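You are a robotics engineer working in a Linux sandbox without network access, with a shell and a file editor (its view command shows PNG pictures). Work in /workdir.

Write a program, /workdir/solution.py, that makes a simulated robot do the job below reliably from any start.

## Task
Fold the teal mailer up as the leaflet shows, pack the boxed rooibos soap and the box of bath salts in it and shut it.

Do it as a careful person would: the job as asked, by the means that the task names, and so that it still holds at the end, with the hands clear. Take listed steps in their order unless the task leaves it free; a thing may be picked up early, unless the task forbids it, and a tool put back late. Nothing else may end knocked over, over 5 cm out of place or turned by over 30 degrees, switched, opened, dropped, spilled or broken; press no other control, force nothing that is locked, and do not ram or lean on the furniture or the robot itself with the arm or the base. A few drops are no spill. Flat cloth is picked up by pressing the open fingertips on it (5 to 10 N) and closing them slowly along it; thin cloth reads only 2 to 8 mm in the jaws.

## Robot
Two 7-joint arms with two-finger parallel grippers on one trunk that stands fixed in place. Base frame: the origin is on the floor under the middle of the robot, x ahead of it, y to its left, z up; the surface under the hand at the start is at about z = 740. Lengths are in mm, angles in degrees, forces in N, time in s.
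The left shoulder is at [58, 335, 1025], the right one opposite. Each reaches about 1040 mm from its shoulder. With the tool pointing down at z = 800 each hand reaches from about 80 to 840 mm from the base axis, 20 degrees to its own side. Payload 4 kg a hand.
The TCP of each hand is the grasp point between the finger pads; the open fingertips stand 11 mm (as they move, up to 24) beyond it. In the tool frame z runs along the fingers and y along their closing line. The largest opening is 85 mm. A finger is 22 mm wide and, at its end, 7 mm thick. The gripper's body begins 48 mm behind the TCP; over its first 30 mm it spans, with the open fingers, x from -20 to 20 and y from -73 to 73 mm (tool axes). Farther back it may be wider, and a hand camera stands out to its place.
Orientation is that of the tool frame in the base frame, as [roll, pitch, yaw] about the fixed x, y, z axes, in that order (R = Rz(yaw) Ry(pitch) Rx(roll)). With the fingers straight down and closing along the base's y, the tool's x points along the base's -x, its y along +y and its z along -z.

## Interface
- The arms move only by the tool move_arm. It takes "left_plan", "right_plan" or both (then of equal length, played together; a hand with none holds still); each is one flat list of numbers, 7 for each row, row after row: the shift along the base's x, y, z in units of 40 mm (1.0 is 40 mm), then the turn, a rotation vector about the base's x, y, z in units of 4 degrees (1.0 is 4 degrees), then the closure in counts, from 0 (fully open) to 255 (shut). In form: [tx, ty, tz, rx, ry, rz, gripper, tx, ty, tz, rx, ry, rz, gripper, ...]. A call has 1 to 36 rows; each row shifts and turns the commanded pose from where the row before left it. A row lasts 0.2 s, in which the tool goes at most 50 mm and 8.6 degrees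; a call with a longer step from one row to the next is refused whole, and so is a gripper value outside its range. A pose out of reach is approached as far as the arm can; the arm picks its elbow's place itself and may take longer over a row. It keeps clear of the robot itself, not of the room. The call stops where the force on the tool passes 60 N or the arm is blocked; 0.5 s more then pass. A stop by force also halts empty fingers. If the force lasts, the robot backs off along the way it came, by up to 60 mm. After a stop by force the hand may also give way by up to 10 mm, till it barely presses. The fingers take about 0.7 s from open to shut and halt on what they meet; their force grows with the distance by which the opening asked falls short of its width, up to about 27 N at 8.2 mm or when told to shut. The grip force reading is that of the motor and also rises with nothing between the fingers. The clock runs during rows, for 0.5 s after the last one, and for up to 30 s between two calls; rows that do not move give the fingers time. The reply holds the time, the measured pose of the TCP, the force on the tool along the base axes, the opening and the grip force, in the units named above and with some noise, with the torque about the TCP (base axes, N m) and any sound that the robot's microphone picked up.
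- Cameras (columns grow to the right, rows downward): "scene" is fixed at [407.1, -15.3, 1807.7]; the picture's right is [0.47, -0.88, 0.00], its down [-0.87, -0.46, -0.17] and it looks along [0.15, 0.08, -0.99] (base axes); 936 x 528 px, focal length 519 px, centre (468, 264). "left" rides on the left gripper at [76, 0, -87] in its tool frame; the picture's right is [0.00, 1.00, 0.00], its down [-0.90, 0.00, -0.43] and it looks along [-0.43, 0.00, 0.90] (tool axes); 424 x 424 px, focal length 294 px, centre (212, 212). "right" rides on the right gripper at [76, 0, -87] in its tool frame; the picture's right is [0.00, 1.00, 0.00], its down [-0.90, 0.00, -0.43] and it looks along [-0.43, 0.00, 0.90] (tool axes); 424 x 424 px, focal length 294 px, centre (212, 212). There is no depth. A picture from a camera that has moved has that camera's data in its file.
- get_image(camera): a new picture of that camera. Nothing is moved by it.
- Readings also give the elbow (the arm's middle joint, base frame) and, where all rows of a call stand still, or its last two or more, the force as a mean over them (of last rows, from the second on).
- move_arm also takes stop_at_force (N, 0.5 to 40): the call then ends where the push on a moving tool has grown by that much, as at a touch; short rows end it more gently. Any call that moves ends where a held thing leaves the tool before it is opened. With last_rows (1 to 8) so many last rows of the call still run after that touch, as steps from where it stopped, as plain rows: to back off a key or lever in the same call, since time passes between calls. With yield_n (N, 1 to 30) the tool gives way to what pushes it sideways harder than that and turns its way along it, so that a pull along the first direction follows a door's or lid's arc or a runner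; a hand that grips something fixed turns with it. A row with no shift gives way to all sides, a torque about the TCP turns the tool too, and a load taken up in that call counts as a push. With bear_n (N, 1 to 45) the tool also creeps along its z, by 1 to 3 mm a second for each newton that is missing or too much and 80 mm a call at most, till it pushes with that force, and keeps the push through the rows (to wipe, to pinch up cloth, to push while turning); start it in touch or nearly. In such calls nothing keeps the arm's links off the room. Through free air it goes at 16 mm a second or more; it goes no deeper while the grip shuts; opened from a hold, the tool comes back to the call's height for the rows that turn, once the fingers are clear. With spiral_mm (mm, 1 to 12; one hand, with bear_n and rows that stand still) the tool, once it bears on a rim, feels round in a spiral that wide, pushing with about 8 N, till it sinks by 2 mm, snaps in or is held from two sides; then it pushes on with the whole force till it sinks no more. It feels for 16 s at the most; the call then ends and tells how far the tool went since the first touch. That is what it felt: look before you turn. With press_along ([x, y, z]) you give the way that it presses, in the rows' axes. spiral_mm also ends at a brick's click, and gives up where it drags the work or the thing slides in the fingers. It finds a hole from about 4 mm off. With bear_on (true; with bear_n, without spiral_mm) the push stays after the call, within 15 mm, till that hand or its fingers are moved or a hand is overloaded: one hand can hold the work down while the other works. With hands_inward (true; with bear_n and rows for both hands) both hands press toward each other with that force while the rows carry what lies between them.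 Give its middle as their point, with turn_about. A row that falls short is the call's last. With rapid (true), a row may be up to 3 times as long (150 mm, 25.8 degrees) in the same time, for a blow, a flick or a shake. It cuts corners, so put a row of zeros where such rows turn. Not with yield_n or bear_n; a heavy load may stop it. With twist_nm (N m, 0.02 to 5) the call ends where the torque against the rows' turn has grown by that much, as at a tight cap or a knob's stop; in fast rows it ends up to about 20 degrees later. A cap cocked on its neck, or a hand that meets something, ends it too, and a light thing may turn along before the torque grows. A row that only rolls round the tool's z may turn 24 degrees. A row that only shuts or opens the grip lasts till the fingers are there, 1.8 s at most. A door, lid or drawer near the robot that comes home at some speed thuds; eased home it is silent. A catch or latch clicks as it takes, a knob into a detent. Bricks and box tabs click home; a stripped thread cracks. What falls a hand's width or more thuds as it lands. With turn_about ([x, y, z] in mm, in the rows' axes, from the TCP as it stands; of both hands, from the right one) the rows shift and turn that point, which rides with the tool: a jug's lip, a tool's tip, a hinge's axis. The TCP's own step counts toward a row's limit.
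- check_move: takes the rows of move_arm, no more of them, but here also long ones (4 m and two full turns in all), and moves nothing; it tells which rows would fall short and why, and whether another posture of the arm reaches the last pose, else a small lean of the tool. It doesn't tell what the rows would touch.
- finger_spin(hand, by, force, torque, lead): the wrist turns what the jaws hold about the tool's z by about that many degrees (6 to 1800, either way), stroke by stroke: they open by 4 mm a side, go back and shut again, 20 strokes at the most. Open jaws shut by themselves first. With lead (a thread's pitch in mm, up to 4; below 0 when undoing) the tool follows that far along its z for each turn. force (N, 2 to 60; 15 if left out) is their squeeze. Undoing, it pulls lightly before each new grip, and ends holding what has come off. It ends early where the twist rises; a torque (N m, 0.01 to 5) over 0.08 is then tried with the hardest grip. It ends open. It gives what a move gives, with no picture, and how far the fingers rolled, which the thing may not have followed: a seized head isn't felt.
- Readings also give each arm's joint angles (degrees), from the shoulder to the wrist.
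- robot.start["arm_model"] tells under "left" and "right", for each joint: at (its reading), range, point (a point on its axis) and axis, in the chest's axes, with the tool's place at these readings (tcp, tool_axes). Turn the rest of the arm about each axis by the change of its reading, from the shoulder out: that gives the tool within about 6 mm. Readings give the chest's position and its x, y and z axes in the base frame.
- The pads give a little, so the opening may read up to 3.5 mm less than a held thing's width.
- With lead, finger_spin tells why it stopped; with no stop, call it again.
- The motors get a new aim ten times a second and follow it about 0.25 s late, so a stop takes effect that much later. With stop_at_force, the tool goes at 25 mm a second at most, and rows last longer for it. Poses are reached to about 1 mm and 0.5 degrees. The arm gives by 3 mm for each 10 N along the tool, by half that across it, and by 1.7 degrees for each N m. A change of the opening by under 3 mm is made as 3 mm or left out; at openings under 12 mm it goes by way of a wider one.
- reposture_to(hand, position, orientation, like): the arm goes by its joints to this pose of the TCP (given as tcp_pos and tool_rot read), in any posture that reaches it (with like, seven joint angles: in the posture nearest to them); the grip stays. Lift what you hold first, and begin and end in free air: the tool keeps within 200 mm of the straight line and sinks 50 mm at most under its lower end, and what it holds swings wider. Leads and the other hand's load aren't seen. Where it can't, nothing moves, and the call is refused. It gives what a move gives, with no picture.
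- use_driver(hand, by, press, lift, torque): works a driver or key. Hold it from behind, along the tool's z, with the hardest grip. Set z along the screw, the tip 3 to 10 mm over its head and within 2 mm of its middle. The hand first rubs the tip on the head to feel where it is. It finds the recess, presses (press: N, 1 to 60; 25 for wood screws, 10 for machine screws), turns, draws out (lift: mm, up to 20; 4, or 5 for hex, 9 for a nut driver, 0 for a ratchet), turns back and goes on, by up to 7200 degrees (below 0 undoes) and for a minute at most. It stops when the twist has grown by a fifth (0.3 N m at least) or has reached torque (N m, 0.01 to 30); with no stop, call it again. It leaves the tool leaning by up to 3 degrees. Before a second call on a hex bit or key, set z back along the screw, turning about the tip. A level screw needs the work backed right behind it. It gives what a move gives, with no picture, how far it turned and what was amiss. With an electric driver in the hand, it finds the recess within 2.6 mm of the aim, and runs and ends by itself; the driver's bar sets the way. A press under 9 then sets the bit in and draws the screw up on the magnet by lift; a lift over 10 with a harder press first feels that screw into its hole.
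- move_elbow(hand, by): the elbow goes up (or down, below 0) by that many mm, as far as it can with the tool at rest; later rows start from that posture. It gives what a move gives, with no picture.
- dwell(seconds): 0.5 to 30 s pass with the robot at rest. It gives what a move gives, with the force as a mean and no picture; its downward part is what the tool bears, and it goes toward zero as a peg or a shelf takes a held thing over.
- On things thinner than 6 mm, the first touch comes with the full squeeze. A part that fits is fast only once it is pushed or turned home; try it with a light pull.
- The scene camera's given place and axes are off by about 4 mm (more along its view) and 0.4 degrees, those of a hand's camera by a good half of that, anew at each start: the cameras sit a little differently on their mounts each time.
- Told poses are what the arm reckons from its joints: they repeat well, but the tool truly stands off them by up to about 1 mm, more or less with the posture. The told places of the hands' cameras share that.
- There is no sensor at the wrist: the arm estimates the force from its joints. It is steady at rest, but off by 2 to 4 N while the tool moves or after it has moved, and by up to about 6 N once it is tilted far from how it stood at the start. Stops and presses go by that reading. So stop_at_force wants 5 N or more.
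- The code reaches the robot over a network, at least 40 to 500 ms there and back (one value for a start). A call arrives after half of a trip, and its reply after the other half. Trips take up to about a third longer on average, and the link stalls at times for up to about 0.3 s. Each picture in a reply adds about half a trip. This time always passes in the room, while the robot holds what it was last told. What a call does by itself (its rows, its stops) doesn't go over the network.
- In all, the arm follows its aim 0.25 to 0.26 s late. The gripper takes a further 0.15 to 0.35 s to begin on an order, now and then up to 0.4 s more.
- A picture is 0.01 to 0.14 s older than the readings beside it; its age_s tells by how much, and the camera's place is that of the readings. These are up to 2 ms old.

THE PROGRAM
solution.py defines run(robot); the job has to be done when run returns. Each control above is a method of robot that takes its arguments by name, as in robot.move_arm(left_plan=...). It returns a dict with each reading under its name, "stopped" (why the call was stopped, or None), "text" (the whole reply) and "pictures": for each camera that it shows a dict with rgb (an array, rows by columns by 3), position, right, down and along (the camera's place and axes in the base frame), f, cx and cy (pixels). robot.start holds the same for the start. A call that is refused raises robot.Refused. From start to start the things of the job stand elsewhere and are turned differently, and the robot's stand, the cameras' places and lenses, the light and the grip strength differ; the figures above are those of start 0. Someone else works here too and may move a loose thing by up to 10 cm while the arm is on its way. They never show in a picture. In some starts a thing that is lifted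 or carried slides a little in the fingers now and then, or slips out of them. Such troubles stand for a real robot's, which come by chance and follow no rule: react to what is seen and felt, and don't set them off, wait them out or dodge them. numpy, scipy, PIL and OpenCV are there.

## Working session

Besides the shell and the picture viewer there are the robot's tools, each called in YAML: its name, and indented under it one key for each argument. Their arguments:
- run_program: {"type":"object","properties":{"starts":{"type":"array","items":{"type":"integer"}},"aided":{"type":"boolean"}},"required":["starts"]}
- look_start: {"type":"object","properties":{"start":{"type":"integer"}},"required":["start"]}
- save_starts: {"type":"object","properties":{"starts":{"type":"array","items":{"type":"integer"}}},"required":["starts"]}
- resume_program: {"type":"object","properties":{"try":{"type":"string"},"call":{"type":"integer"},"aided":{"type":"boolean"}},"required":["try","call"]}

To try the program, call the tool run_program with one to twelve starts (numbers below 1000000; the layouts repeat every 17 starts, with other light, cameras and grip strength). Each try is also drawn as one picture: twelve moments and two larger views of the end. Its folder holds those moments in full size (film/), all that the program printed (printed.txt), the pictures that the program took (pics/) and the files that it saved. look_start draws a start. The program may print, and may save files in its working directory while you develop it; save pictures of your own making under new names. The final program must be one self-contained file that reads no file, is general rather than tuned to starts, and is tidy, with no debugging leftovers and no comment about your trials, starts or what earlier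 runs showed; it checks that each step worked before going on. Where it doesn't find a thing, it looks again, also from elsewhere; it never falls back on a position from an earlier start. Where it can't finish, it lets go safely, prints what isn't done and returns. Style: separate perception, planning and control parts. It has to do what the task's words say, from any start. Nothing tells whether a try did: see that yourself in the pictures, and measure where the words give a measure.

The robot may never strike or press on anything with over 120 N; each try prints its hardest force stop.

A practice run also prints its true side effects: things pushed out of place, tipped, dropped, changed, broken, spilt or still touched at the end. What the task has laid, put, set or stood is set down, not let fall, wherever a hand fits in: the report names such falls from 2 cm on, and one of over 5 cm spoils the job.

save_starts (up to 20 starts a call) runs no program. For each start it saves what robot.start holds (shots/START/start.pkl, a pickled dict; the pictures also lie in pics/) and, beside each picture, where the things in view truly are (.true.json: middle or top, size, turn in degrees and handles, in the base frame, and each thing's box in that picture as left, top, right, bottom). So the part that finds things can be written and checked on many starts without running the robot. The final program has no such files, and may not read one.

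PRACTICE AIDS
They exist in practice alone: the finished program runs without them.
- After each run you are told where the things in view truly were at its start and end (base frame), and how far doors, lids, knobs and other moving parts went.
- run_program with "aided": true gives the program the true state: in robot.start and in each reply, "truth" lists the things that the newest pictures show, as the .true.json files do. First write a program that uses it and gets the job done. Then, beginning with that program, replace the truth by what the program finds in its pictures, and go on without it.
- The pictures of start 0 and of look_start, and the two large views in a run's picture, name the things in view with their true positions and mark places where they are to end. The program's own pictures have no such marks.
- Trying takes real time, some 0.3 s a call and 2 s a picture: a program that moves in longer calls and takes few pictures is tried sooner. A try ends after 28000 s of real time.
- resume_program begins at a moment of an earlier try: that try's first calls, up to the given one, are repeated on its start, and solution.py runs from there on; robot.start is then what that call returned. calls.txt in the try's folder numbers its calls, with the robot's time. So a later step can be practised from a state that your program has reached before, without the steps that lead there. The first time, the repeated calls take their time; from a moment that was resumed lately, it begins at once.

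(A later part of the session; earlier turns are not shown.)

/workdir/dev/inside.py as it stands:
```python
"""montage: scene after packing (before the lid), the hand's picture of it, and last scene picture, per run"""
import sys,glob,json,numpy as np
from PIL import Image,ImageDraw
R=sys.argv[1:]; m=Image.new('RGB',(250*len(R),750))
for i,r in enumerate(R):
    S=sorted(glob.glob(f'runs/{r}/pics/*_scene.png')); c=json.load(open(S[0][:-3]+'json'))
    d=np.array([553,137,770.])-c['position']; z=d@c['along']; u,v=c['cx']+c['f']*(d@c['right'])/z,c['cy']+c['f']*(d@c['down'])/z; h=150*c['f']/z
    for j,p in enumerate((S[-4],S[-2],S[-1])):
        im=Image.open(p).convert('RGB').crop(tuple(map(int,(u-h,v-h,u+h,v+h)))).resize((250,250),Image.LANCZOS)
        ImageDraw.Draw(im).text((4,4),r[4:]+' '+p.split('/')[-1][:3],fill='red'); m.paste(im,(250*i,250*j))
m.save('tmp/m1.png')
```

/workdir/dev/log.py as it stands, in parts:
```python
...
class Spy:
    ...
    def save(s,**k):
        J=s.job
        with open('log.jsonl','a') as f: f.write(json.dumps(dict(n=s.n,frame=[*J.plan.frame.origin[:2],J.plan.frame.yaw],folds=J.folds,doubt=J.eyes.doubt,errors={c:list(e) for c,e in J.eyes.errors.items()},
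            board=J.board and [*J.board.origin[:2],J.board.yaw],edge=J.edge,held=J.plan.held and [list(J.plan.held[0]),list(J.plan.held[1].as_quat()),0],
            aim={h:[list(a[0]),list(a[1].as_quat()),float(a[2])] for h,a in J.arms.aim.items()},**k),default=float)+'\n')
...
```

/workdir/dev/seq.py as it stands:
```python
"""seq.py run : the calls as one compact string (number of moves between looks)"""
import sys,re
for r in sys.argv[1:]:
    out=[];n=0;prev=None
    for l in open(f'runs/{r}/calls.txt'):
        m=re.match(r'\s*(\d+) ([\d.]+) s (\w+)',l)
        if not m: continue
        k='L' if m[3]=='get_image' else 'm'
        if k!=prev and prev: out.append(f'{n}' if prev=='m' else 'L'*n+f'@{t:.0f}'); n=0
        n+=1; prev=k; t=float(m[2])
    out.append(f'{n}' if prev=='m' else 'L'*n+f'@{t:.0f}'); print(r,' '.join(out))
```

View /workdir/tmp/m1.png

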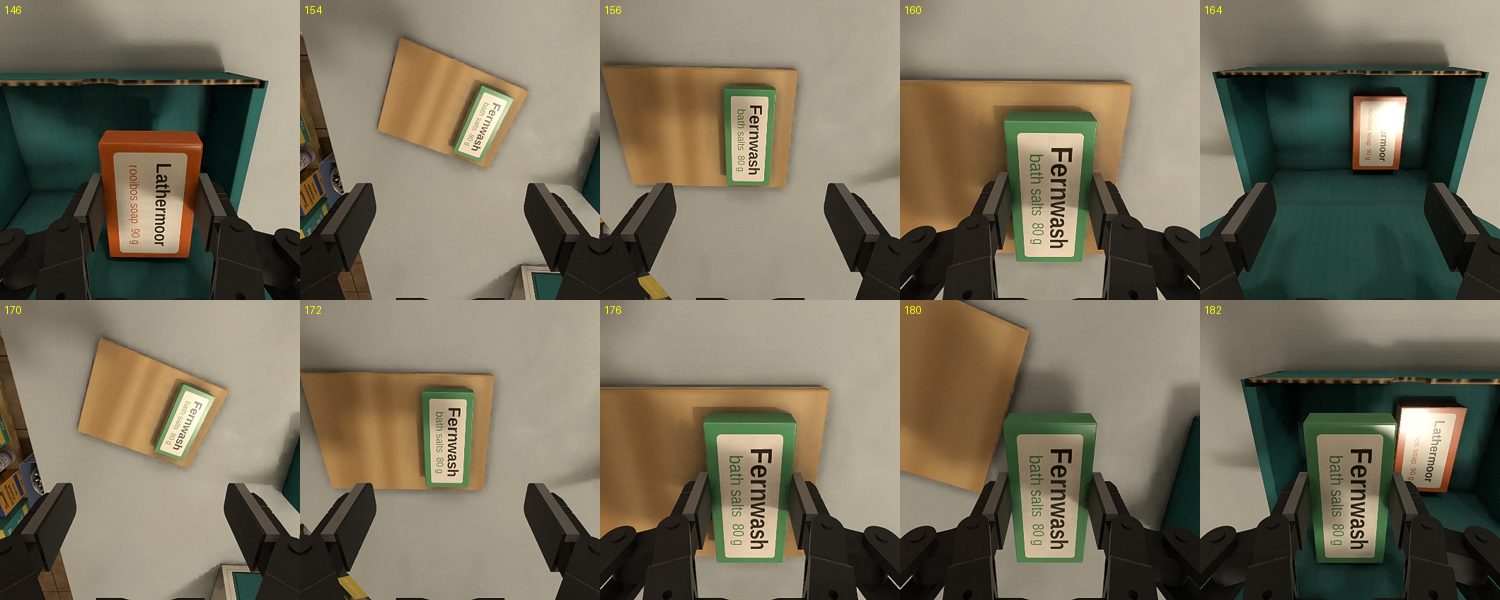

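run_program:
  starts: [481233,90817,652004,27719,333851,814560]
  aided: false

```text
start 481233: the program ran to its end; ended at 451 s after 175 calls; force stops 0; side effects: none; picture: runs/096_start481233/film.png
truly, at the start (base frame, mm): teal mailer middle [593.0, 162.0, 741.0], turned -116.0 degrees; boxed rooibos soap middle [484.0, -239.0, 757.0], turned -84.0 degrees; teal mailer inside top [596.0, 161.0, 743.0], turned -116.0 degrees; box of bath salts middle [576.0, -229.0, 757.0], turned -84.0 degrees; teal mailer front wall middle [511.0, 202.0, 741.0], turned to 0.0 degrees (shut 90.0, open 0.0); teal mailer right front ear middle [460.0, 92.0, 741.0], turned to -0.0 degrees (shut 90.0, open 0.0); toiletries board middle [530.0, -234.0, 744.0], turned -84.0 degrees; teal mailer right outer wall middle [536.0, 45.0, 741.0], turned to -0.0 degrees (shut 90.0, open 0.0); teal mailer left front ear middle [565.0, 310.0, 741.0], turned to -0.0 degrees (shut 90.0, open 0.0); teal mailer right wall top middle [521.0, 14.0, 741.0], turned to 0.0 degrees (shut 90.0, open 0.0); teal mailer back wall middle [674.0, 123.0, 741.0], turned to -0.0 degrees (shut 90.0, open 0.0); teal mailer left outer wall middle [649.0, 280.0, 741.0], turned to -0.0 degrees (shut 90.0, open 0.0); teal mailer right inner wall middle [506.0, -17.0, 741.0], turned to 0.0 degrees (shut 90.0, open 0.0); teal mailer right back ear middle [620.0, 15.0, 741.0], turned to 0.0 degrees (shut 90.0, open 0.0); teal mailer left wall top middle [664.0, 311.0, 741.0], turned to 0.0 degrees (shut 90.0, open 0.0); teal mailer left back ear middle [726.0, 233.0, 741.0], turned to 0.0 degrees (shut 90.0, open 0.0)
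truly, at the end (base frame, mm): teal mailer middle [548.0, 137.0, 741.0], turned -90.0 degrees; teal mailer right wall top middle [548.0, 42.0, 805.0], turned to 89.4 degrees (shut 90.0, open 0.0); teal mailer left wall top middle [549.0, 232.0, 804.0], turned to 92.7 degrees (shut 90.0, open 0.0); teal mailer right outer wall middle [548.0, 38.0, 773.0], turned to 89.6 degrees (shut 90.0, open 0.0); teal mailer right lid wing middle [548.0, 49.0, 780.0], turned to 89.0 degrees (shut 90.0, open 0.0); teal mailer right inner wall middle [548.0, 45.0, 774.0], turned to 90.0 degrees (shut 90.0, open 0.0); teal mailer left outer wall middle [549.0, 235.0, 773.0], turned to 89.6 degrees (shut 90.0, open 0.0); teal mailer left lid wing middle [549.0, 223.0, 780.0], turned to 91.7 degrees (shut 90.0, open 0.0); teal mailer left inner wall middle [549.0, 228.0, 773.0], turned to 86.6 degrees (shut 90.0, open 0.0); teal mailer back wall middle [607.0, 136.0, 773.0], turned to 91.0 degrees (shut 90.0, open 0.0); teal mailer lid middle [549.0, 137.0, 804.0], turned to 89.7 degrees (shut 90.0, open 0.0); toiletries board middle [530.0, -234.0, 744.0], turned -84.0 degrees; teal mailer tuck flap middle [492.0, 137.0, 775.0], turned to 89.9 degrees (shut 90.0, open 0.0); teal mailer front wall middle [489.0, 137.0, 773.0], turned to 89.3 degrees (shut 90.0, open 0.0); mailer leaflet middle [1029.0, 156.0, 873.0], turned -90.0 degrees
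truly, parts that move: teal mailer front wall turns from 90 (shut) to 0 (open) degrees: 0 at the start, 0 to 136.8 on the way, 89.3 at the end; teal mailer right front ear turns from 90 (shut) to 0 (open) degrees: -0 at the start, -3.5 to 149.2 on the way, 89.5 at the end; teal mailer right outer wall turns from 90 (shut) to 0 (open) degrees: -0 at the start, -0.1 to 90.5 on the way, 89.6 at the end; teal mailer left front ear turns from 90 (shut) to 0 (open) degrees: -0 at the start, -3.5 to 145.9 on the way, 89.5 at the end; teal mailer right wall top turns from 90 (shut) to 0 (open) degrees: 0 at the start, -1.7 to 91.8 on the way, 89.4 at the end; teal mailer back wall turns from 90 (shut) to 0 (open) degrees: -0 at the start, -0 to 135.6 on the way, 91 at the end; teal mailer left outer wall turns from 90 (shut) to 0 (open) degrees: -0 at the start, -0.1 to 90.5 on the way, 89.6 at the end; teal mailer right inner wall turns from 90 (shut) to 0 (open) degrees: 0 at the start, 0 to 133.3 on the way, 90 at the end
The mailer is folded, packed and shut.

start 90817: the program ran to its end; ended at 488 s after 173 calls; force stops 0; side effects: none; picture: runs/096_start90817/film.png
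truly, at the start (base frame, mm): teal mailer middle [437.0, 169.0, 741.0], turned -82.0 degrees; boxed rooibos soap middle [461.0, -201.0, 757.0], turned -135.0 degrees; teal mailer inside top [441.0, 170.0, 743.0], turned -82.0 degrees; box of bath salts middle [526.0, -266.0, 757.0], turned -135.0 degrees; toiletries board middle [494.0, -233.0, 744.0], turned -135.0 degrees; teal mailer right inner wall middle [467.0, -28.0, 741.0], turned to 0.0 degrees (shut 90.0, open 0.0); teal mailer front wall middle [348.0, 156.0, 741.0], turned to 0.0 degrees (shut 90.0, open 0.0); teal mailer right wall top middle [462.0, 6.0, 741.0], turned to 0.0 degrees (shut 90.0, open 0.0); teal mailer back wall middle [527.0, 182.0, 741.0], turned to -0.0 degrees (shut 90.0, open 0.0); teal mailer right outer wall middle [457.0, 40.0, 741.0], turned to -0.0 degrees (shut 90.0, open 0.0); teal mailer right front ear middle [367.0, 36.0, 741.0], turned to -0.0 degrees (shut 90.0, open 0.0); teal mailer right back ear middle [544.0, 62.0, 741.0], turned to 0.0 degrees (shut 90.0, open 0.0); teal mailer left outer wall middle [418.0, 298.0, 741.0], turned to -0.0 degrees (shut 90.0, open 0.0); teal mailer left front ear middle [331.0, 276.0, 741.0], turned to -0.0 degrees (shut 90.0, open 0.0); teal mailer left back ear middle [508.0, 302.0, 741.0], turned to 0.0 degrees (shut 90.0, open 0.0); teal mailer left wall top middle [413.0, 332.0, 741.0], turned to 0.0 degrees (shut 90.0, open 0.0)
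truly, at the end (base frame, mm): teal mailer right wall top middle [554.0, 38.0, 805.0], turned to 85.1 degrees (shut 90.0, open 0.0); teal mailer right outer wall middle [554.0, 35.0, 773.0], turned to 89.6 degrees (shut 90.0, open 0.0); teal mailer left wall top middle [554.0, 229.0, 804.0], turned to 90.6 degrees (shut 90.0, open 0.0); teal mailer right lid wing middle [553.0, 47.0, 781.0], turned to 90.6 degrees (shut 90.0, open 0.0); teal mailer right inner wall middle [554.0, 42.0, 774.0], turned to 94.2 degrees (shut 90.0, open 0.0); teal mailer left outer wall middle [554.0, 232.0, 773.0], turned to 89.6 degrees (shut 90.0, open 0.0); mailer leaflet middle [879.0, -52.0, 873.0], turned -94.0 degrees; teal mailer back wall middle [612.0, 133.0, 773.0], turned to 91.0 degrees (shut 90.0, open 0.0); teal mailer lid middle [554.0, 133.0, 804.0], turned to 89.4 degrees (shut 90.0, open 0.0); toiletries board middle [494.0, -233.0, 744.0], turned -135.0 degrees; teal mailer front wall middle [494.0, 133.0, 773.0], turned to 89.3 degrees (shut 90.0, open 0.0); small orange t-shirt middle [862.0, 446.0, 773.0], its own corners (two of the hem, then the upper outer ends) [[797.0, 440.0, 741.0], [845.0, 443.0, 741.0], [895.0, 346.0, 741.0], [808.0, 519.0, 741.0]], the middle of its top edge [942.0, 433.0, 742.0], 19% lying open
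truly, parts that move: teal mailer right inner wall turns from 90 (shut) to 0 (open) degrees: 0 at the start, 0 to 132.3 on the way, 94.2 at the end; teal mailer front wall turns from 90 (shut) to 0 (open) degrees: 0 at the start, 0 to 137.2 on the way, 89.3 at the end; teal mailer right wall top turns from 90 (shut) to 0 (open) degrees: 0 at the start, -1.6 to 87.3 on the way, 85.1 at the end; teal mailer back wall turns from 90 (shut) to 0 (open) degrees: -0 at the start, -0 to 134.8 on the way, 91 at the end; teal mailer right outer wall turns from 90 (shut) to 0 (open) degrees: -0 at the start, -0.1 to 90.5 on the way, 89.6 at the end; teal mailer right front ear turns from 90 (shut) to 0 (open) degrees: -0 at the start, -3.9 to 147.4 on the way, 89.5 at the end; teal mailer right back ear turns from 90 (shut) to 0 (open) degrees: 0 at the start, -1.3 to 146.9 on the way, 89.5 at the end; teal mailer left outer wall turns from 90 (shut) to 0 (open) degrees: -0 at the start, -0.2 to 90.5 on the way, 89.6 at the end
The mailer is folded, packed and shut.

start 652004: the program ran to its end; ended at 477 s after 180 calls; force stops 0; side effects: none; picture: runs/096_start652004/film.png
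truly, at the start (base frame, mm): teal mailer middle [437.0, 169.0, 741.0], turned -82.0 degrees; boxed rooibos soap middle [461.0, -201.0, 757.0], turned -135.0 degrees; teal mailer inside top [441.0, 170.0, 743.0], turned -82.0 degrees; box of bath salts middle [526.0, -266.0, 757.0], turned -135.0 degrees; teal mailer back wall middle [527.0, 182.0, 741.0], turned to -0.0 degrees (shut 90.0, open 0.0); toiletries board middle [494.0, -233.0, 744.0], turned -135.0 degrees; teal mailer lid middle [615.0, 196.0, 741.0], turned to -0.0 degrees (shut 90.0, open 0.0); teal mailer right back ear middle [544.0, 62.0, 741.0], turned to 0.0 degrees (shut 90.0, open 0.0); teal mailer left back ear middle [508.0, 302.0, 741.0], turned to 0.0 degrees (shut 90.0, open 0.0); teal mailer right outer wall middle [457.0, 40.0, 741.0], turned to -0.0 degrees (shut 90.0, open 0.0); teal mailer left outer wall middle [418.0, 298.0, 741.0], turned to -0.0 degrees (shut 90.0, open 0.0); teal mailer right lid wing middle [632.0, 86.0, 741.0], turned to 0.0 degrees (shut 90.0, open 0.0); teal mailer left lid wing middle [599.0, 305.0, 741.0], turned to 0.0 degrees (shut 90.0, open 0.0); teal mailer front wall middle [348.0, 156.0, 741.0], turned to 0.0 degrees (shut 90.0, open 0.0); teal mailer right wall top middle [462.0, 6.0, 741.0], turned to 0.0 degrees (shut 90.0, open 0.0); teal mailer left wall top middle [413.0, 332.0, 741.0], turned to 0.0 degrees (shut 90.0, open 0.0)
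truly, at the end (base frame, mm): teal mailer middle [556.0, 137.0, 741.0], turned -90.0 degrees; teal mailer right wall top middle [555.0, 42.0, 805.0], turned to 84.7 degrees (shut 90.0, open 0.0); teal mailer right outer wall middle [555.0, 39.0, 773.0], turned to 89.6 degrees (shut 90.0, open 0.0); teal mailer right lid wing middle [555.0, 50.0, 780.0], turned to 89.8 degrees (shut 90.0, open 0.0); teal mailer right inner wall middle [555.0, 46.0, 774.0], turned to 94.6 degrees (shut 90.0, open 0.0); teal mailer left wall top middle [556.0, 232.0, 804.0], turned to 91.7 degrees (shut 90.0, open 0.0); teal mailer left outer wall middle [556.0, 236.0, 773.0], turned to 89.6 degrees (shut 90.0, open 0.0); teal mailer left inner wall middle [556.0, 229.0, 773.0], turned to 87.6 degrees (shut 90.0, open 0.0); mailer leaflet middle [879.0, -52.0, 873.0], turned -94.0 degrees; teal mailer back wall middle [614.0, 137.0, 773.0], turned to 91.1 degrees (shut 90.0, open 0.0); teal mailer lid middle [556.0, 137.0, 804.0], turned to 89.6 degrees (shut 90.0, open 0.0); toiletries board middle [494.0, -233.0, 744.0], turned -135.0 degrees; teal mailer tuck flap middle [499.0, 138.0, 775.0], turned to 90.0 degrees (shut 90.0, open 0.0); teal mailer front wall middle [496.0, 138.0, 773.0], turned to 89.3 degrees (shut 90.0, open 0.0); small orange t-shirt middle [862.0, 446.0, 773.0], its own corners (two of the hem, then the upper outer ends) [[797.0, 440.0, 741.0], [845.0, 443.0, 741.0], [895.0, 346.0, 741.0], [808.0, 519.0, 741.0]], the middle of its top edge [942.0, 433.0, 742.0], 19% lying open
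truly, parts that move: teal mailer back wall turns from 90 (shut) to 0 (open) degrees: -0 at the start, -0 to 134.4 on the way, 91.1 at the end; teal mailer lid turns from 90 (shut) to 0 (open) degrees: -0 at the start, -28.2 to 94.7 on the way, 89.6 at the end; teal mailer right back ear turns from 90 (shut) to 0 (open) degrees: 0 at the start, -1.4 to 145.1 on the way, 89.5 at the end; teal mailer left back ear turns from 90 (shut) to 0 (open) degrees: 0 at the start, -1.4 to 150.3 on the way, 89.5 at the end; teal mailer right outer wall turns from 90 (shut) to 0 (open) degrees: -0 at the start, -0.1 to 90.5 on the way, 89.6 at the end; teal mailer left outer wall turns from 90 (shut) to 0 (open) degrees: -0 at the start, -0.1 to 90.5 on the way, 89.6 at the end; teal mailer right lid wing turns from 90 (shut) to 0 (open) degrees: 0 at the start, 0 to 157.3 on the way, 89.8 at the end; teal mailer left lid wing turns from 90 (shut) to 0 (open) degrees: 0 at the start, -0.9 to 159.1 on the way, 91 at the end
The mailer is folded, packed and shut.

start 27719: the program ran to its end; ended at 465 s after 175 calls; force stops 0; side effects: none; picture: runs/096_start27719/film.png
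truly, at the start (base frame, mm): teal mailer middle [478.0, 96.0, 741.0], turned -107.0 degrees; boxed rooibos soap middle [383.0, -211.0, 757.0], turned -129.0 degrees; teal mailer inside top [482.0, 94.0, 743.0], turned -107.0 degrees; box of bath salts middle [455.0, -269.0, 757.0], turned -129.0 degrees; teal mailer left outer wall middle [515.0, 220.0, 741.0], turned to -0.0 degrees (shut 90.0, open 0.0); teal mailer left back ear middle [598.0, 186.0, 741.0], turned to 0.0 degrees (shut 90.0, open 0.0); teal mailer back wall middle [565.0, 69.0, 741.0], turned to -0.0 degrees (shut 90.0, open 0.0); teal mailer left wall top middle [525.0, 253.0, 741.0], turned to 0.0 degrees (shut 90.0, open 0.0); teal mailer left front ear middle [427.0, 237.0, 741.0], turned to -0.0 degrees (shut 90.0, open 0.0); teal mailer front wall middle [391.0, 122.0, 741.0], turned to 0.0 degrees (shut 90.0, open 0.0); teal mailer left inner wall middle [535.0, 286.0, 741.0], turned to 0.0 degrees (shut 90.0, open 0.0); teal mailer left lid wing middle [682.0, 149.0, 741.0], turned to 0.0 degrees (shut 90.0, open 0.0); teal mailer lid middle [650.0, 44.0, 741.0], turned to -0.0 degrees (shut 90.0, open 0.0); toiletries board middle [419.0, -240.0, 744.0], turned -129.0 degrees; teal mailer right back ear middle [528.0, -46.0, 741.0], turned to 0.0 degrees (shut 90.0, open 0.0); teal mailer right outer wall middle [440.0, -29.0, 741.0], turned to -0.0 degrees (shut 90.0, open 0.0)
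truly, at the end (base frame, mm): teal mailer middle [552.0, 131.0, 741.0], turned -91.0 degrees; teal mailer right wall top middle [550.0, 36.0, 805.0], turned to 89.4 degrees (shut 90.0, open 0.0); teal mailer right outer wall middle [550.0, 33.0, 773.0], turned to 89.6 degrees (shut 90.0, open 0.0); teal mailer left wall top middle [554.0, 226.0, 804.0], turned to 90.7 degrees (shut 90.0, open 0.0); teal mailer right lid wing middle [550.0, 45.0, 780.0], turned to 91.0 degrees (shut 90.0, open 0.0); teal mailer left outer wall middle [554.0, 230.0, 773.0], turned to 89.6 degrees (shut 90.0, open 0.0); teal mailer left inner wall middle [554.0, 223.0, 773.0], turned to 88.7 degrees (shut 90.0, open 0.0); teal mailer back wall middle [610.0, 130.0, 773.0], turned to 91.0 degrees (shut 90.0, open 0.0); teal mailer lid middle [552.0, 131.0, 804.0], turned to 89.8 degrees (shut 90.0, open 0.0); teal mailer tuck flap middle [495.0, 132.0, 775.0], turned to 89.8 degrees (shut 90.0, open 0.0); teal mailer front wall middle [492.0, 132.0, 773.0], turned to 89.3 degrees (shut 90.0, open 0.0); mailer leaflet middle [904.0, 37.0, 873.0], turned -90.0 degrees; toiletries board middle [418.0, -239.0, 744.0], turned -129.0 degrees; small orange t-shirt middle [862.0, 496.0, 773.0], its own corners (two of the hem, then the upper outer ends) [[797.0, 490.0, 741.0], [845.0, 493.0, 741.0], [895.0, 396.0, 741.0], [808.0, 569.0, 741.0]], the middle of its top edge [942.0, 483.0, 742.0], 19% lying open
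truly, parts that move: teal mailer left outer wall turns from 90 (shut) to 0 (open) degrees: -0 at the start, -0.2 to 90.5 on the way, 89.6 at the end; teal mailer left back ear turns from 90 (shut) to 0 (open) degrees: 0 at the start, -1.2 to 150.3 on the way, 89.5 at the end; teal mailer back wall turns from 90 (shut) to 0 (open) degrees: -0 at the start, -0 to 135.1 on the way, 91 at the end; teal mailer left wall top turns from 90 (shut) to 0 (open) degrees: 0 at the start, -1.6 to 92.2 on the way, 90.7 at the end; teal mailer left front ear turns from 90 (shut) to 0 (open) degrees: -0 at the start, -2.3 to 146.1 on the way, 89.5 at the end; teal mailer front wall turns from 90 (shut) to 0 (open) degrees: 0 at the start, 0 to 136 on the way, 89.3 at the end; teal mailer left inner wall turns from 90 (shut) to 0 (open) degrees: 0 at the start, 0 to 128 on the way, 88.7 at the end; teal mailer left lid wing turns from 90 (shut) to 0 (open) degrees: 0 at the start, -0.9 to 161.5 on the way, 92.7 at the end
The mailer is folded, packed and shut.

start 333851: the program ran to its end; ended at 469 s after 176 calls; force stops 0; side effects: none; picture: runs/096_start333851/film.png
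truly, at the start (base frame, mm): teal mailer middle [560.0, 291.0, 741.0], turned -70.0 degrees; boxed rooibos soap middle [510.0, -98.0, 757.0], turned -107.0 degrees; teal mailer inside top [563.0, 292.0, 743.0], turned -70.0 degrees; box of bath salts middle [598.0, -125.0, 757.0], turned -107.0 degrees; toiletries board middle [554.0, -112.0, 744.0], turned -107.0 degrees; teal mailer left outer wall middle [516.0, 413.0, 741.0], turned to -0.0 degrees (shut 90.0, open 0.0); teal mailer left wall top middle [504.0, 446.0, 741.0], turned to 0.0 degrees (shut 90.0, open 0.0); teal mailer left front ear middle [435.0, 375.0, 741.0], turned to -0.0 degrees (shut 90.0, open 0.0); teal mailer left inner wall middle [493.0, 478.0, 741.0], turned to 0.0 degrees (shut 90.0, open 0.0); teal mailer left back ear middle [603.0, 435.0, 741.0], turned to 0.0 degrees (shut 90.0, open 0.0); teal mailer front wall middle [475.0, 260.0, 741.0], turned to 0.0 degrees (shut 90.0, open 0.0); teal mailer right front ear middle [517.0, 146.0, 741.0], turned to -0.0 degrees (shut 90.0, open 0.0); teal mailer back wall middle [645.0, 321.0, 741.0], turned to -0.0 degrees (shut 90.0, open 0.0); teal mailer right inner wall middle [627.0, 103.0, 741.0], turned to 0.0 degrees (shut 90.0, open 0.0); teal mailer right wall top middle [615.0, 135.0, 741.0], turned to 0.0 degrees (shut 90.0, open 0.0); teal mailer left lid wing middle [692.0, 455.0, 741.0], turned to 0.0 degrees (shut 90.0, open 0.0)
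truly, at the end (base frame, mm): teal mailer middle [556.0, 131.0, 741.0], turned -90.0 degrees; teal mailer right wall top middle [555.0, 36.0, 805.0], turned to 89.6 degrees (shut 90.0, open 0.0); toiletries board middle [554.0, -112.0, 744.0], turned -107.0 degrees; teal mailer right outer wall middle [555.0, 33.0, 773.0], turned to 89.6 degrees (shut 90.0, open 0.0); teal mailer left wall top middle [556.0, 226.0, 804.0], turned to 91.2 degrees (shut 90.0, open 0.0); teal mailer right lid wing middle [555.0, 44.0, 780.0], turned to 89.8 degrees (shut 90.0, open 0.0); teal mailer right inner wall middle [555.0, 40.0, 774.0], turned to 89.8 degrees (shut 90.0, open 0.0); teal mailer left outer wall middle [556.0, 230.0, 773.0], turned to 89.6 degrees (shut 90.0, open 0.0); teal mailer left inner wall middle [556.0, 223.0, 773.0], turned to 88.1 degrees (shut 90.0, open 0.0); teal mailer back wall middle [614.0, 131.0, 773.0], turned to 91.1 degrees (shut 90.0, open 0.0); teal mailer lid middle [556.0, 131.0, 803.0], turned to 89.9 degrees (shut 90.0, open 0.0); teal mailer tuck flap middle [499.0, 132.0, 774.0], turned to 89.7 degrees (shut 90.0, open 0.0); teal mailer front wall middle [496.0, 132.0, 773.0], turned to 89.2 degrees (shut 90.0, open 0.0); mailer leaflet middle [975.0, 232.0, 873.0], turned -89.0 degrees
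truly, parts that move: teal mailer left outer wall turns from 90 (shut) to 0 (open) degrees: -0 at the start, -0.1 to 90.5 on the way, 89.6 at the end; teal mailer left wall top turns from 90 (shut) to 0 (open) degrees: 0 at the start, -1.5 to 92.3 on the way, 91.2 at the end; teal mailer left front ear turns from 90 (shut) to 0 (open) degrees: -0 at the start, -3 to 148.6 on the way, 89.5 at the end; teal mailer left inner wall turns from 90 (shut) to 0 (open) degrees: 0 at the start, 0 to 129.5 on the way, 88.1 at the end; teal mailer left back ear turns from 90 (shut) to 0 (open) degrees: 0 at the start, -1.3 to 148.8 on the way, 89.5 at the end; teal mailer front wall turns from 90 (shut) to 0 (open) degrees: 0 at the start, 0 to 136.7 on the way, 89.2 at the end; teal mailer right front ear turns from 90 (shut) to 0 (open) degrees: -0 at the start, -3 to 147.5 on the way, 89.5 at the end; teal mailer back wall turns from 90 (shut) to 0 (open) degrees: -0 at the start, -0 to 135.2 on the way, 91.1 at the end
The mailer is folded, packed and shut.

start 814560: the program ran to its end; ended at 484 s after 175 calls; force stops 0; side effects: none; picture: runs/096_start814560/film.png
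truly, at the start (base frame, mm): teal mailer middle [560.0, 291.0, 741.0], turned -70.0 degrees; boxed rooibos soap middle [510.0, -98.0, 757.0], turned -107.0 degrees; teal mailer inside top [563.0, 292.0, 743.0], turned -70.0 degrees; box of bath salts middle [598.0, -125.0, 757.0], turned -107.0 degrees; teal mailer left outer wall middle [516.0, 413.0, 741.0], turned to -0.0 degrees (shut 90.0, open 0.0); teal mailer left front ear middle [435.0, 375.0, 741.0], turned to -0.0 degrees (shut 90.0, open 0.0); teal mailer front wall middle [475.0, 260.0, 741.0], turned to 0.0 degrees (shut 90.0, open 0.0); toiletries board middle [554.0, -111.0, 744.0], turned -107.0 degrees; teal mailer left wall top middle [504.0, 446.0, 741.0], turned to 0.0 degrees (shut 90.0, open 0.0); teal mailer left back ear middle [603.0, 435.0, 741.0], turned to 0.0 degrees (shut 90.0, open 0.0); teal mailer back wall middle [645.0, 321.0, 741.0], turned to -0.0 degrees (shut 90.0, open 0.0); teal mailer left inner wall middle [492.0, 478.0, 741.0], turned to 0.0 degrees (shut 90.0, open 0.0); teal mailer right outer wall middle [603.0, 168.0, 741.0], turned to -0.0 degrees (shut 90.0, open 0.0); teal mailer right front ear middle [516.0, 147.0, 741.0], turned to -0.0 degrees (shut 90.0, open 0.0); teal mailer left lid wing middle [692.0, 455.0, 741.0], turned to 0.0 degrees (shut 90.0, open 0.0); teal mailer lid middle [729.0, 351.0, 741.0], turned to -0.0 degrees (shut 90.0, open 0.0)
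truly, at the end (base frame, mm): teal mailer middle [553.0, 134.0, 741.0], turned -90.0 degrees; teal mailer right wall top middle [553.0, 39.0, 805.0], turned to 89.4 degrees (shut 90.0, open 0.0); toiletries board middle [554.0, -111.0, 744.0], turned -107.0 degrees; teal mailer right outer wall middle [553.0, 35.0, 773.0], turned to 89.6 degrees (shut 90.0, open 0.0); teal mailer left wall top middle [553.0, 229.0, 804.0], turned to 91.1 degrees (shut 90.0, open 0.0); teal mailer right lid wing middle [553.0, 47.0, 781.0], turned to 89.7 degrees (shut 90.0, open 0.0); teal mailer right inner wall middle [553.0, 43.0, 774.0], turned to 89.9 degrees (shut 90.0, open 0.0); teal mailer left outer wall middle [553.0, 232.0, 773.0], turned to 89.6 degrees (shut 90.0, open 0.0); teal mailer left lid wing middle [553.0, 220.0, 781.0], turned to 91.9 degrees (shut 90.0, open 0.0); teal mailer back wall middle [612.0, 134.0, 773.0], turned to 91.0 degrees (shut 90.0, open 0.0); teal mailer lid middle [554.0, 134.0, 804.0], turned to 89.4 degrees (shut 90.0, open 0.0); teal mailer tuck flap middle [497.0, 134.0, 776.0], turned to 90.3 degrees (shut 90.0, open 0.0); teal mailer front wall middle [494.0, 134.0, 773.0], turned to 89.3 degrees (shut 90.0, open 0.0); mailer leaflet middle [975.0, 233.0, 873.0], turned -89.0 degrees
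truly, parts that move: teal mailer left outer wall turns from 90 (shut) to 0 (open) degrees: -0 at the start, -0.1 to 90.5 on the way, 89.6 at the end; teal mailer left front ear turns from 90 (shut) to 0 (open) degrees: -0 at the start, -3.6 to 145.4 on the way, 89.5 at the end; teal mailer front wall turns from 90 (shut) to 0 (open) degrees: 0 at the start, 0 to 136.9 on the way, 89.3 at the end; teal mailer left wall top turns from 90 (shut) to 0 (open) degrees: 0 at the start, -1.3 to 92.8 on the way, 91.1 at the end; teal mailer left back ear turns from 90 (shut) to 0 (open) degrees: 0 at the start, -1.3 to 147.1 on the way, 89.5 at the end; teal mailer back wall turns from 90 (shut) to 0 (open) degrees: -0 at the start, -0 to 134.6 on the way, 91 at the end; teal mailer left inner wall turns from 90 (shut) to 0 (open) degrees: 0 at the start, 0 to 128.9 on the way, 88.2 at the end; teal mailer right outer wall turns from 90 (shut) to 0 (open) degrees: -0 at the start, -0.1 to 90.5 on the way, 89.6 at the end
The mailer is folded, packed and shut.
```

```bash
cd /workdir && python3 dev/inside.py $(ls runs | grep ^096); python3 dev/seq.py $(ls runs | grep ^096) | cut -c1-260; cmp solution.py old/final_b.py && cmp solution.py runs/096_start814560/solution.py && echo same
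```

```text
096_start27719 1 LLL@5 3 LLL@13 7 LLLLL@41 11 LL@84 4 LL@104 8 LL@137 8 LL@166 12 LLL@218 15 LL@266 11 L@306 1 L@310 3 L@316 1 LLL@321 1 L@326 6 L@342 1 L@345 3 L@352 1 LLL@357 1 L@361 5 LLL@373 11 LL@414 5 LL@435 8 LLL@465
096_start333851 2 LLL@20 3 LLL@28 7 LLLLL@56 11 LL@100 4 LL@119 8 LL@148 8 LL@181 14 LLL@230 15 LL@279 9 L@315 1 L@318 3 L@324 1 LLL@329 1 L@333 6 L@347 1 L@350 3 L@356 1 LLL@361 1 L@365 5 LLL@378 11 LL@419 5 LL@439 8 LLL@469
096_start481233 1 LLL@5 3 LLL@14 7 LLLLL@41 11 LL@83 4 LL@104 8 LL@134 8 LL@163 12 LLL@211 16 LL@261 11 L@299 1 L@302 3 L@308 1 LLL@312 1 L@316 6 L@332 1 L@334 3 L@341 1 LLL@345 1 L@349 5 LLL@361 11 LL@401 5 LL@422 7 LLL@451
096_start652004 1 LLL@4 3 LLL@11 7 LLLLL@37 11 LL@81 4 LL@101 8 LL@132 8 LL@161 20 LLL@236 15 LL@285 9 L@322 1 L@326 3 L@332 1 LLL@337 1 L@342 6 L@356 1 L@359 3 L@367 1 LLL@372 1 L@376 5 LLL@387 11 LL@428 5 LL@449 7 LLL@476
096_start814560 2 LLL@21 3 LLL@30 7 LLLLL@59 11 LL@103 4 LL@123 8 LL@154 8 LL@184 12 LLL@235 15 LL@285 11 L@324 1 L@327 3 L@334 1 LLL@339 1 L@344 6 L@359 1 L@363 3 L@370 1 LLL@375 1 L@379 5 LLL@395 11 LL@435 5 LL@456 7 LLL@484
096_start90817 1 LLL@5 3 LLL@14 7 LLLLL@44 11 LL@89 4 LL@110 8 LL@141 8 LL@173 13 LLL@227 15 LL@279 9 L@316 1 L@320 3 L@327 1 LLL@333 1 L@338 6 L@354 1 L@358 3 L@366 1 LLL@372 1 L@376 5 LLL@391 11 LL@435 5 LL@458 7 LLL@488
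same
```

View /workdir/tmp/m1.png

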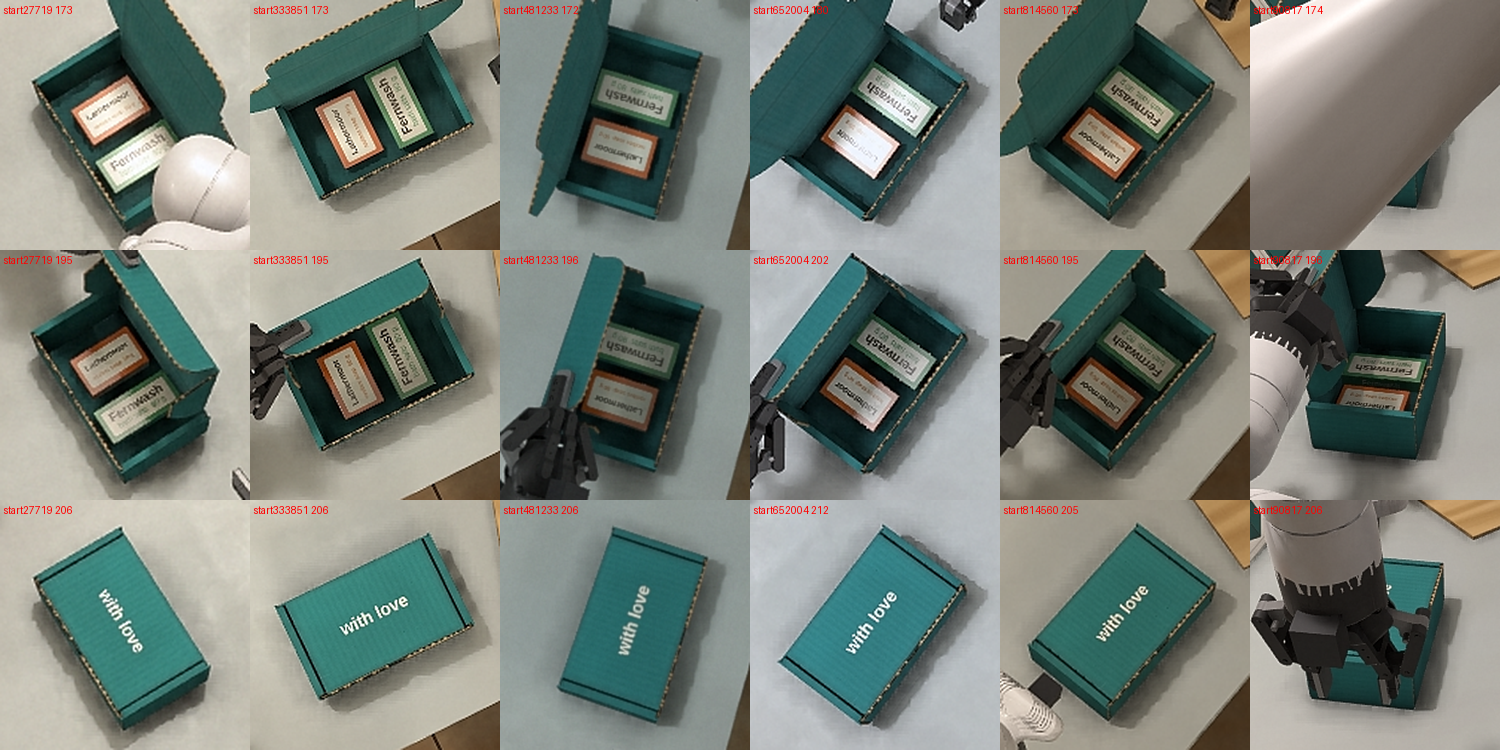

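```bash
cd /workdir && python3 - <<'E'
from PIL import Image
im=Image.open('runs/096_start90817/film.png'); print(im.size); w,h=im.size
im.crop((0,int(h*0.55),w,h)).save('tmp/m2.png')
E
python3 -c "
import ast,sys
t=ast.parse(open('/workdir/solution.py').read())
print([n.names[0].name if isinstance(n,ast.Import) else n.module for n in t.body if isinstance(n,(ast.Import,ast.ImportFrom))])"; grep -n "^# ---\|print(\|open(\|truth" solution.py; wc -l solution.py
```

```text
(1280, 1000)
['re', 'contextlib', 'cv2', 'numpy', 'scipy.ndimage', 'scipy.spatial.transform']
22:# ---------------------------------------------------------------- geometry
99:# ---------------------------------------------------------------- shapes
163:# ---------------------------------------------------------------- perception
395:def footprint(frame):
465:# ---------------------------------------------------------------- planning
978:# ---------------------------------------------------------------- control
1327:        return (np.linalg.norm(GRID - self.board.origin[:2], axis=2) < 380) & (GRID[..., 0] > self.edge) & ~footprint(self.plan.frame)
1400:        return find_carton(self.look('right'), name, footprint(self.plan.frame)) is not None
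1466:        print(f'Stopped: {why}. Not done: {", ".join(name for name, _ in stages)}.')
1468:        print('The mailer is folded, packed and shut.')
1468 solution.py
```

View /workdir/tmp/m2.png

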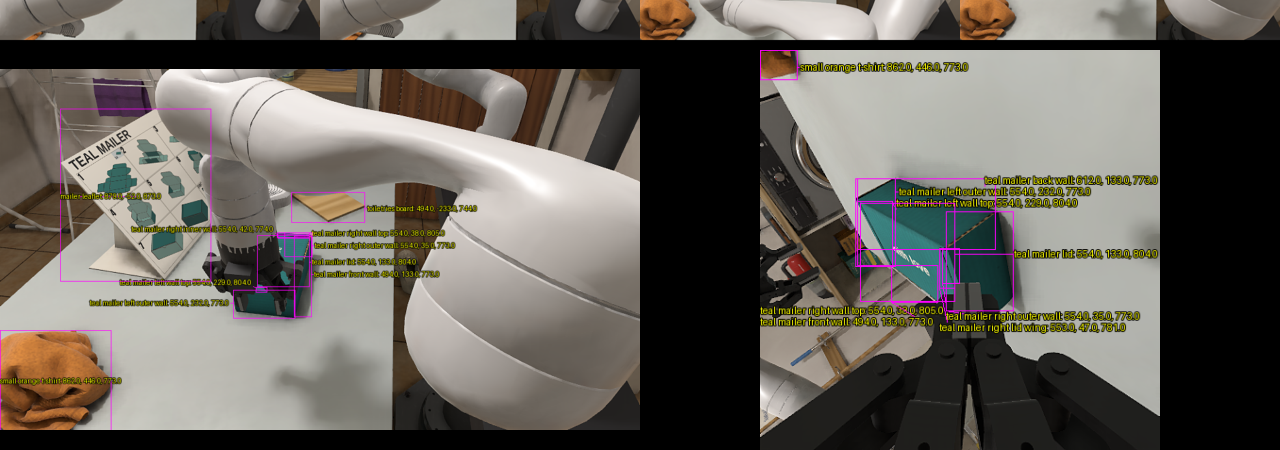

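```bash
cd /workdir && python3 - <<'E'
from PIL import Image
import glob
P='runs/096_start90817/pics/'
s=sorted(glob.glob(P+'*_scene.png'))[-1]; l=sorted(glob.glob(P+'*_left.png'))[-1]; r=sorted(glob.glob(P+'*_right.png'))[-1]
m=Image.new('RGB',(1272,424)); m.paste(Image.open(l),(0,0)); m.paste(Image.open(r),(424,0))
m.paste(Image.open(s).crop((290,200,502,412)).resize((424,424),Image.LANCZOS),(848,0)); m.save('tmp/m2.png'); print(s,l,r)
E
```

```text
runs/096_start90817/pics/206_scene.png runs/096_start90817/pics/207_left.png runs/096_start90817/pics/208_right.png
```

View /workdir/tmp/m2.png

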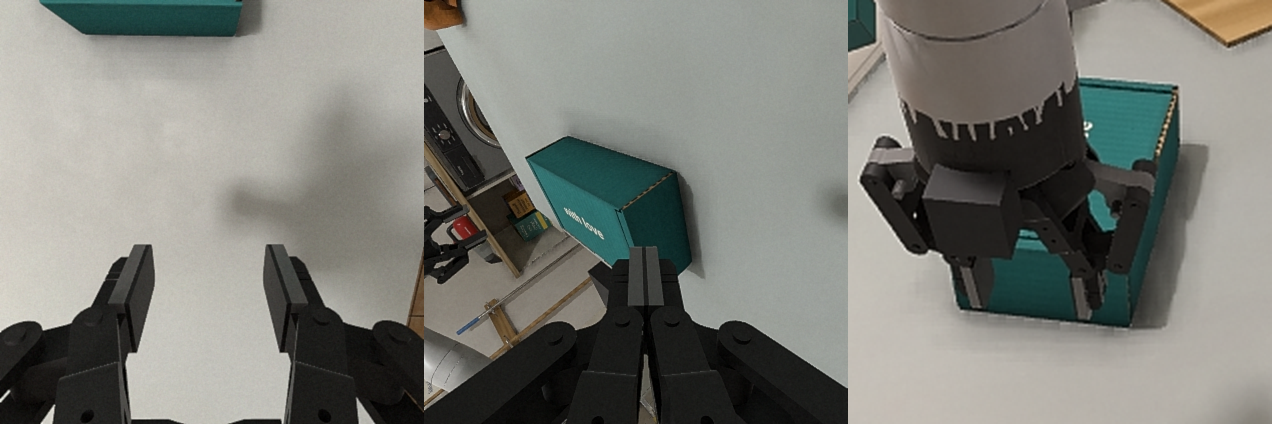

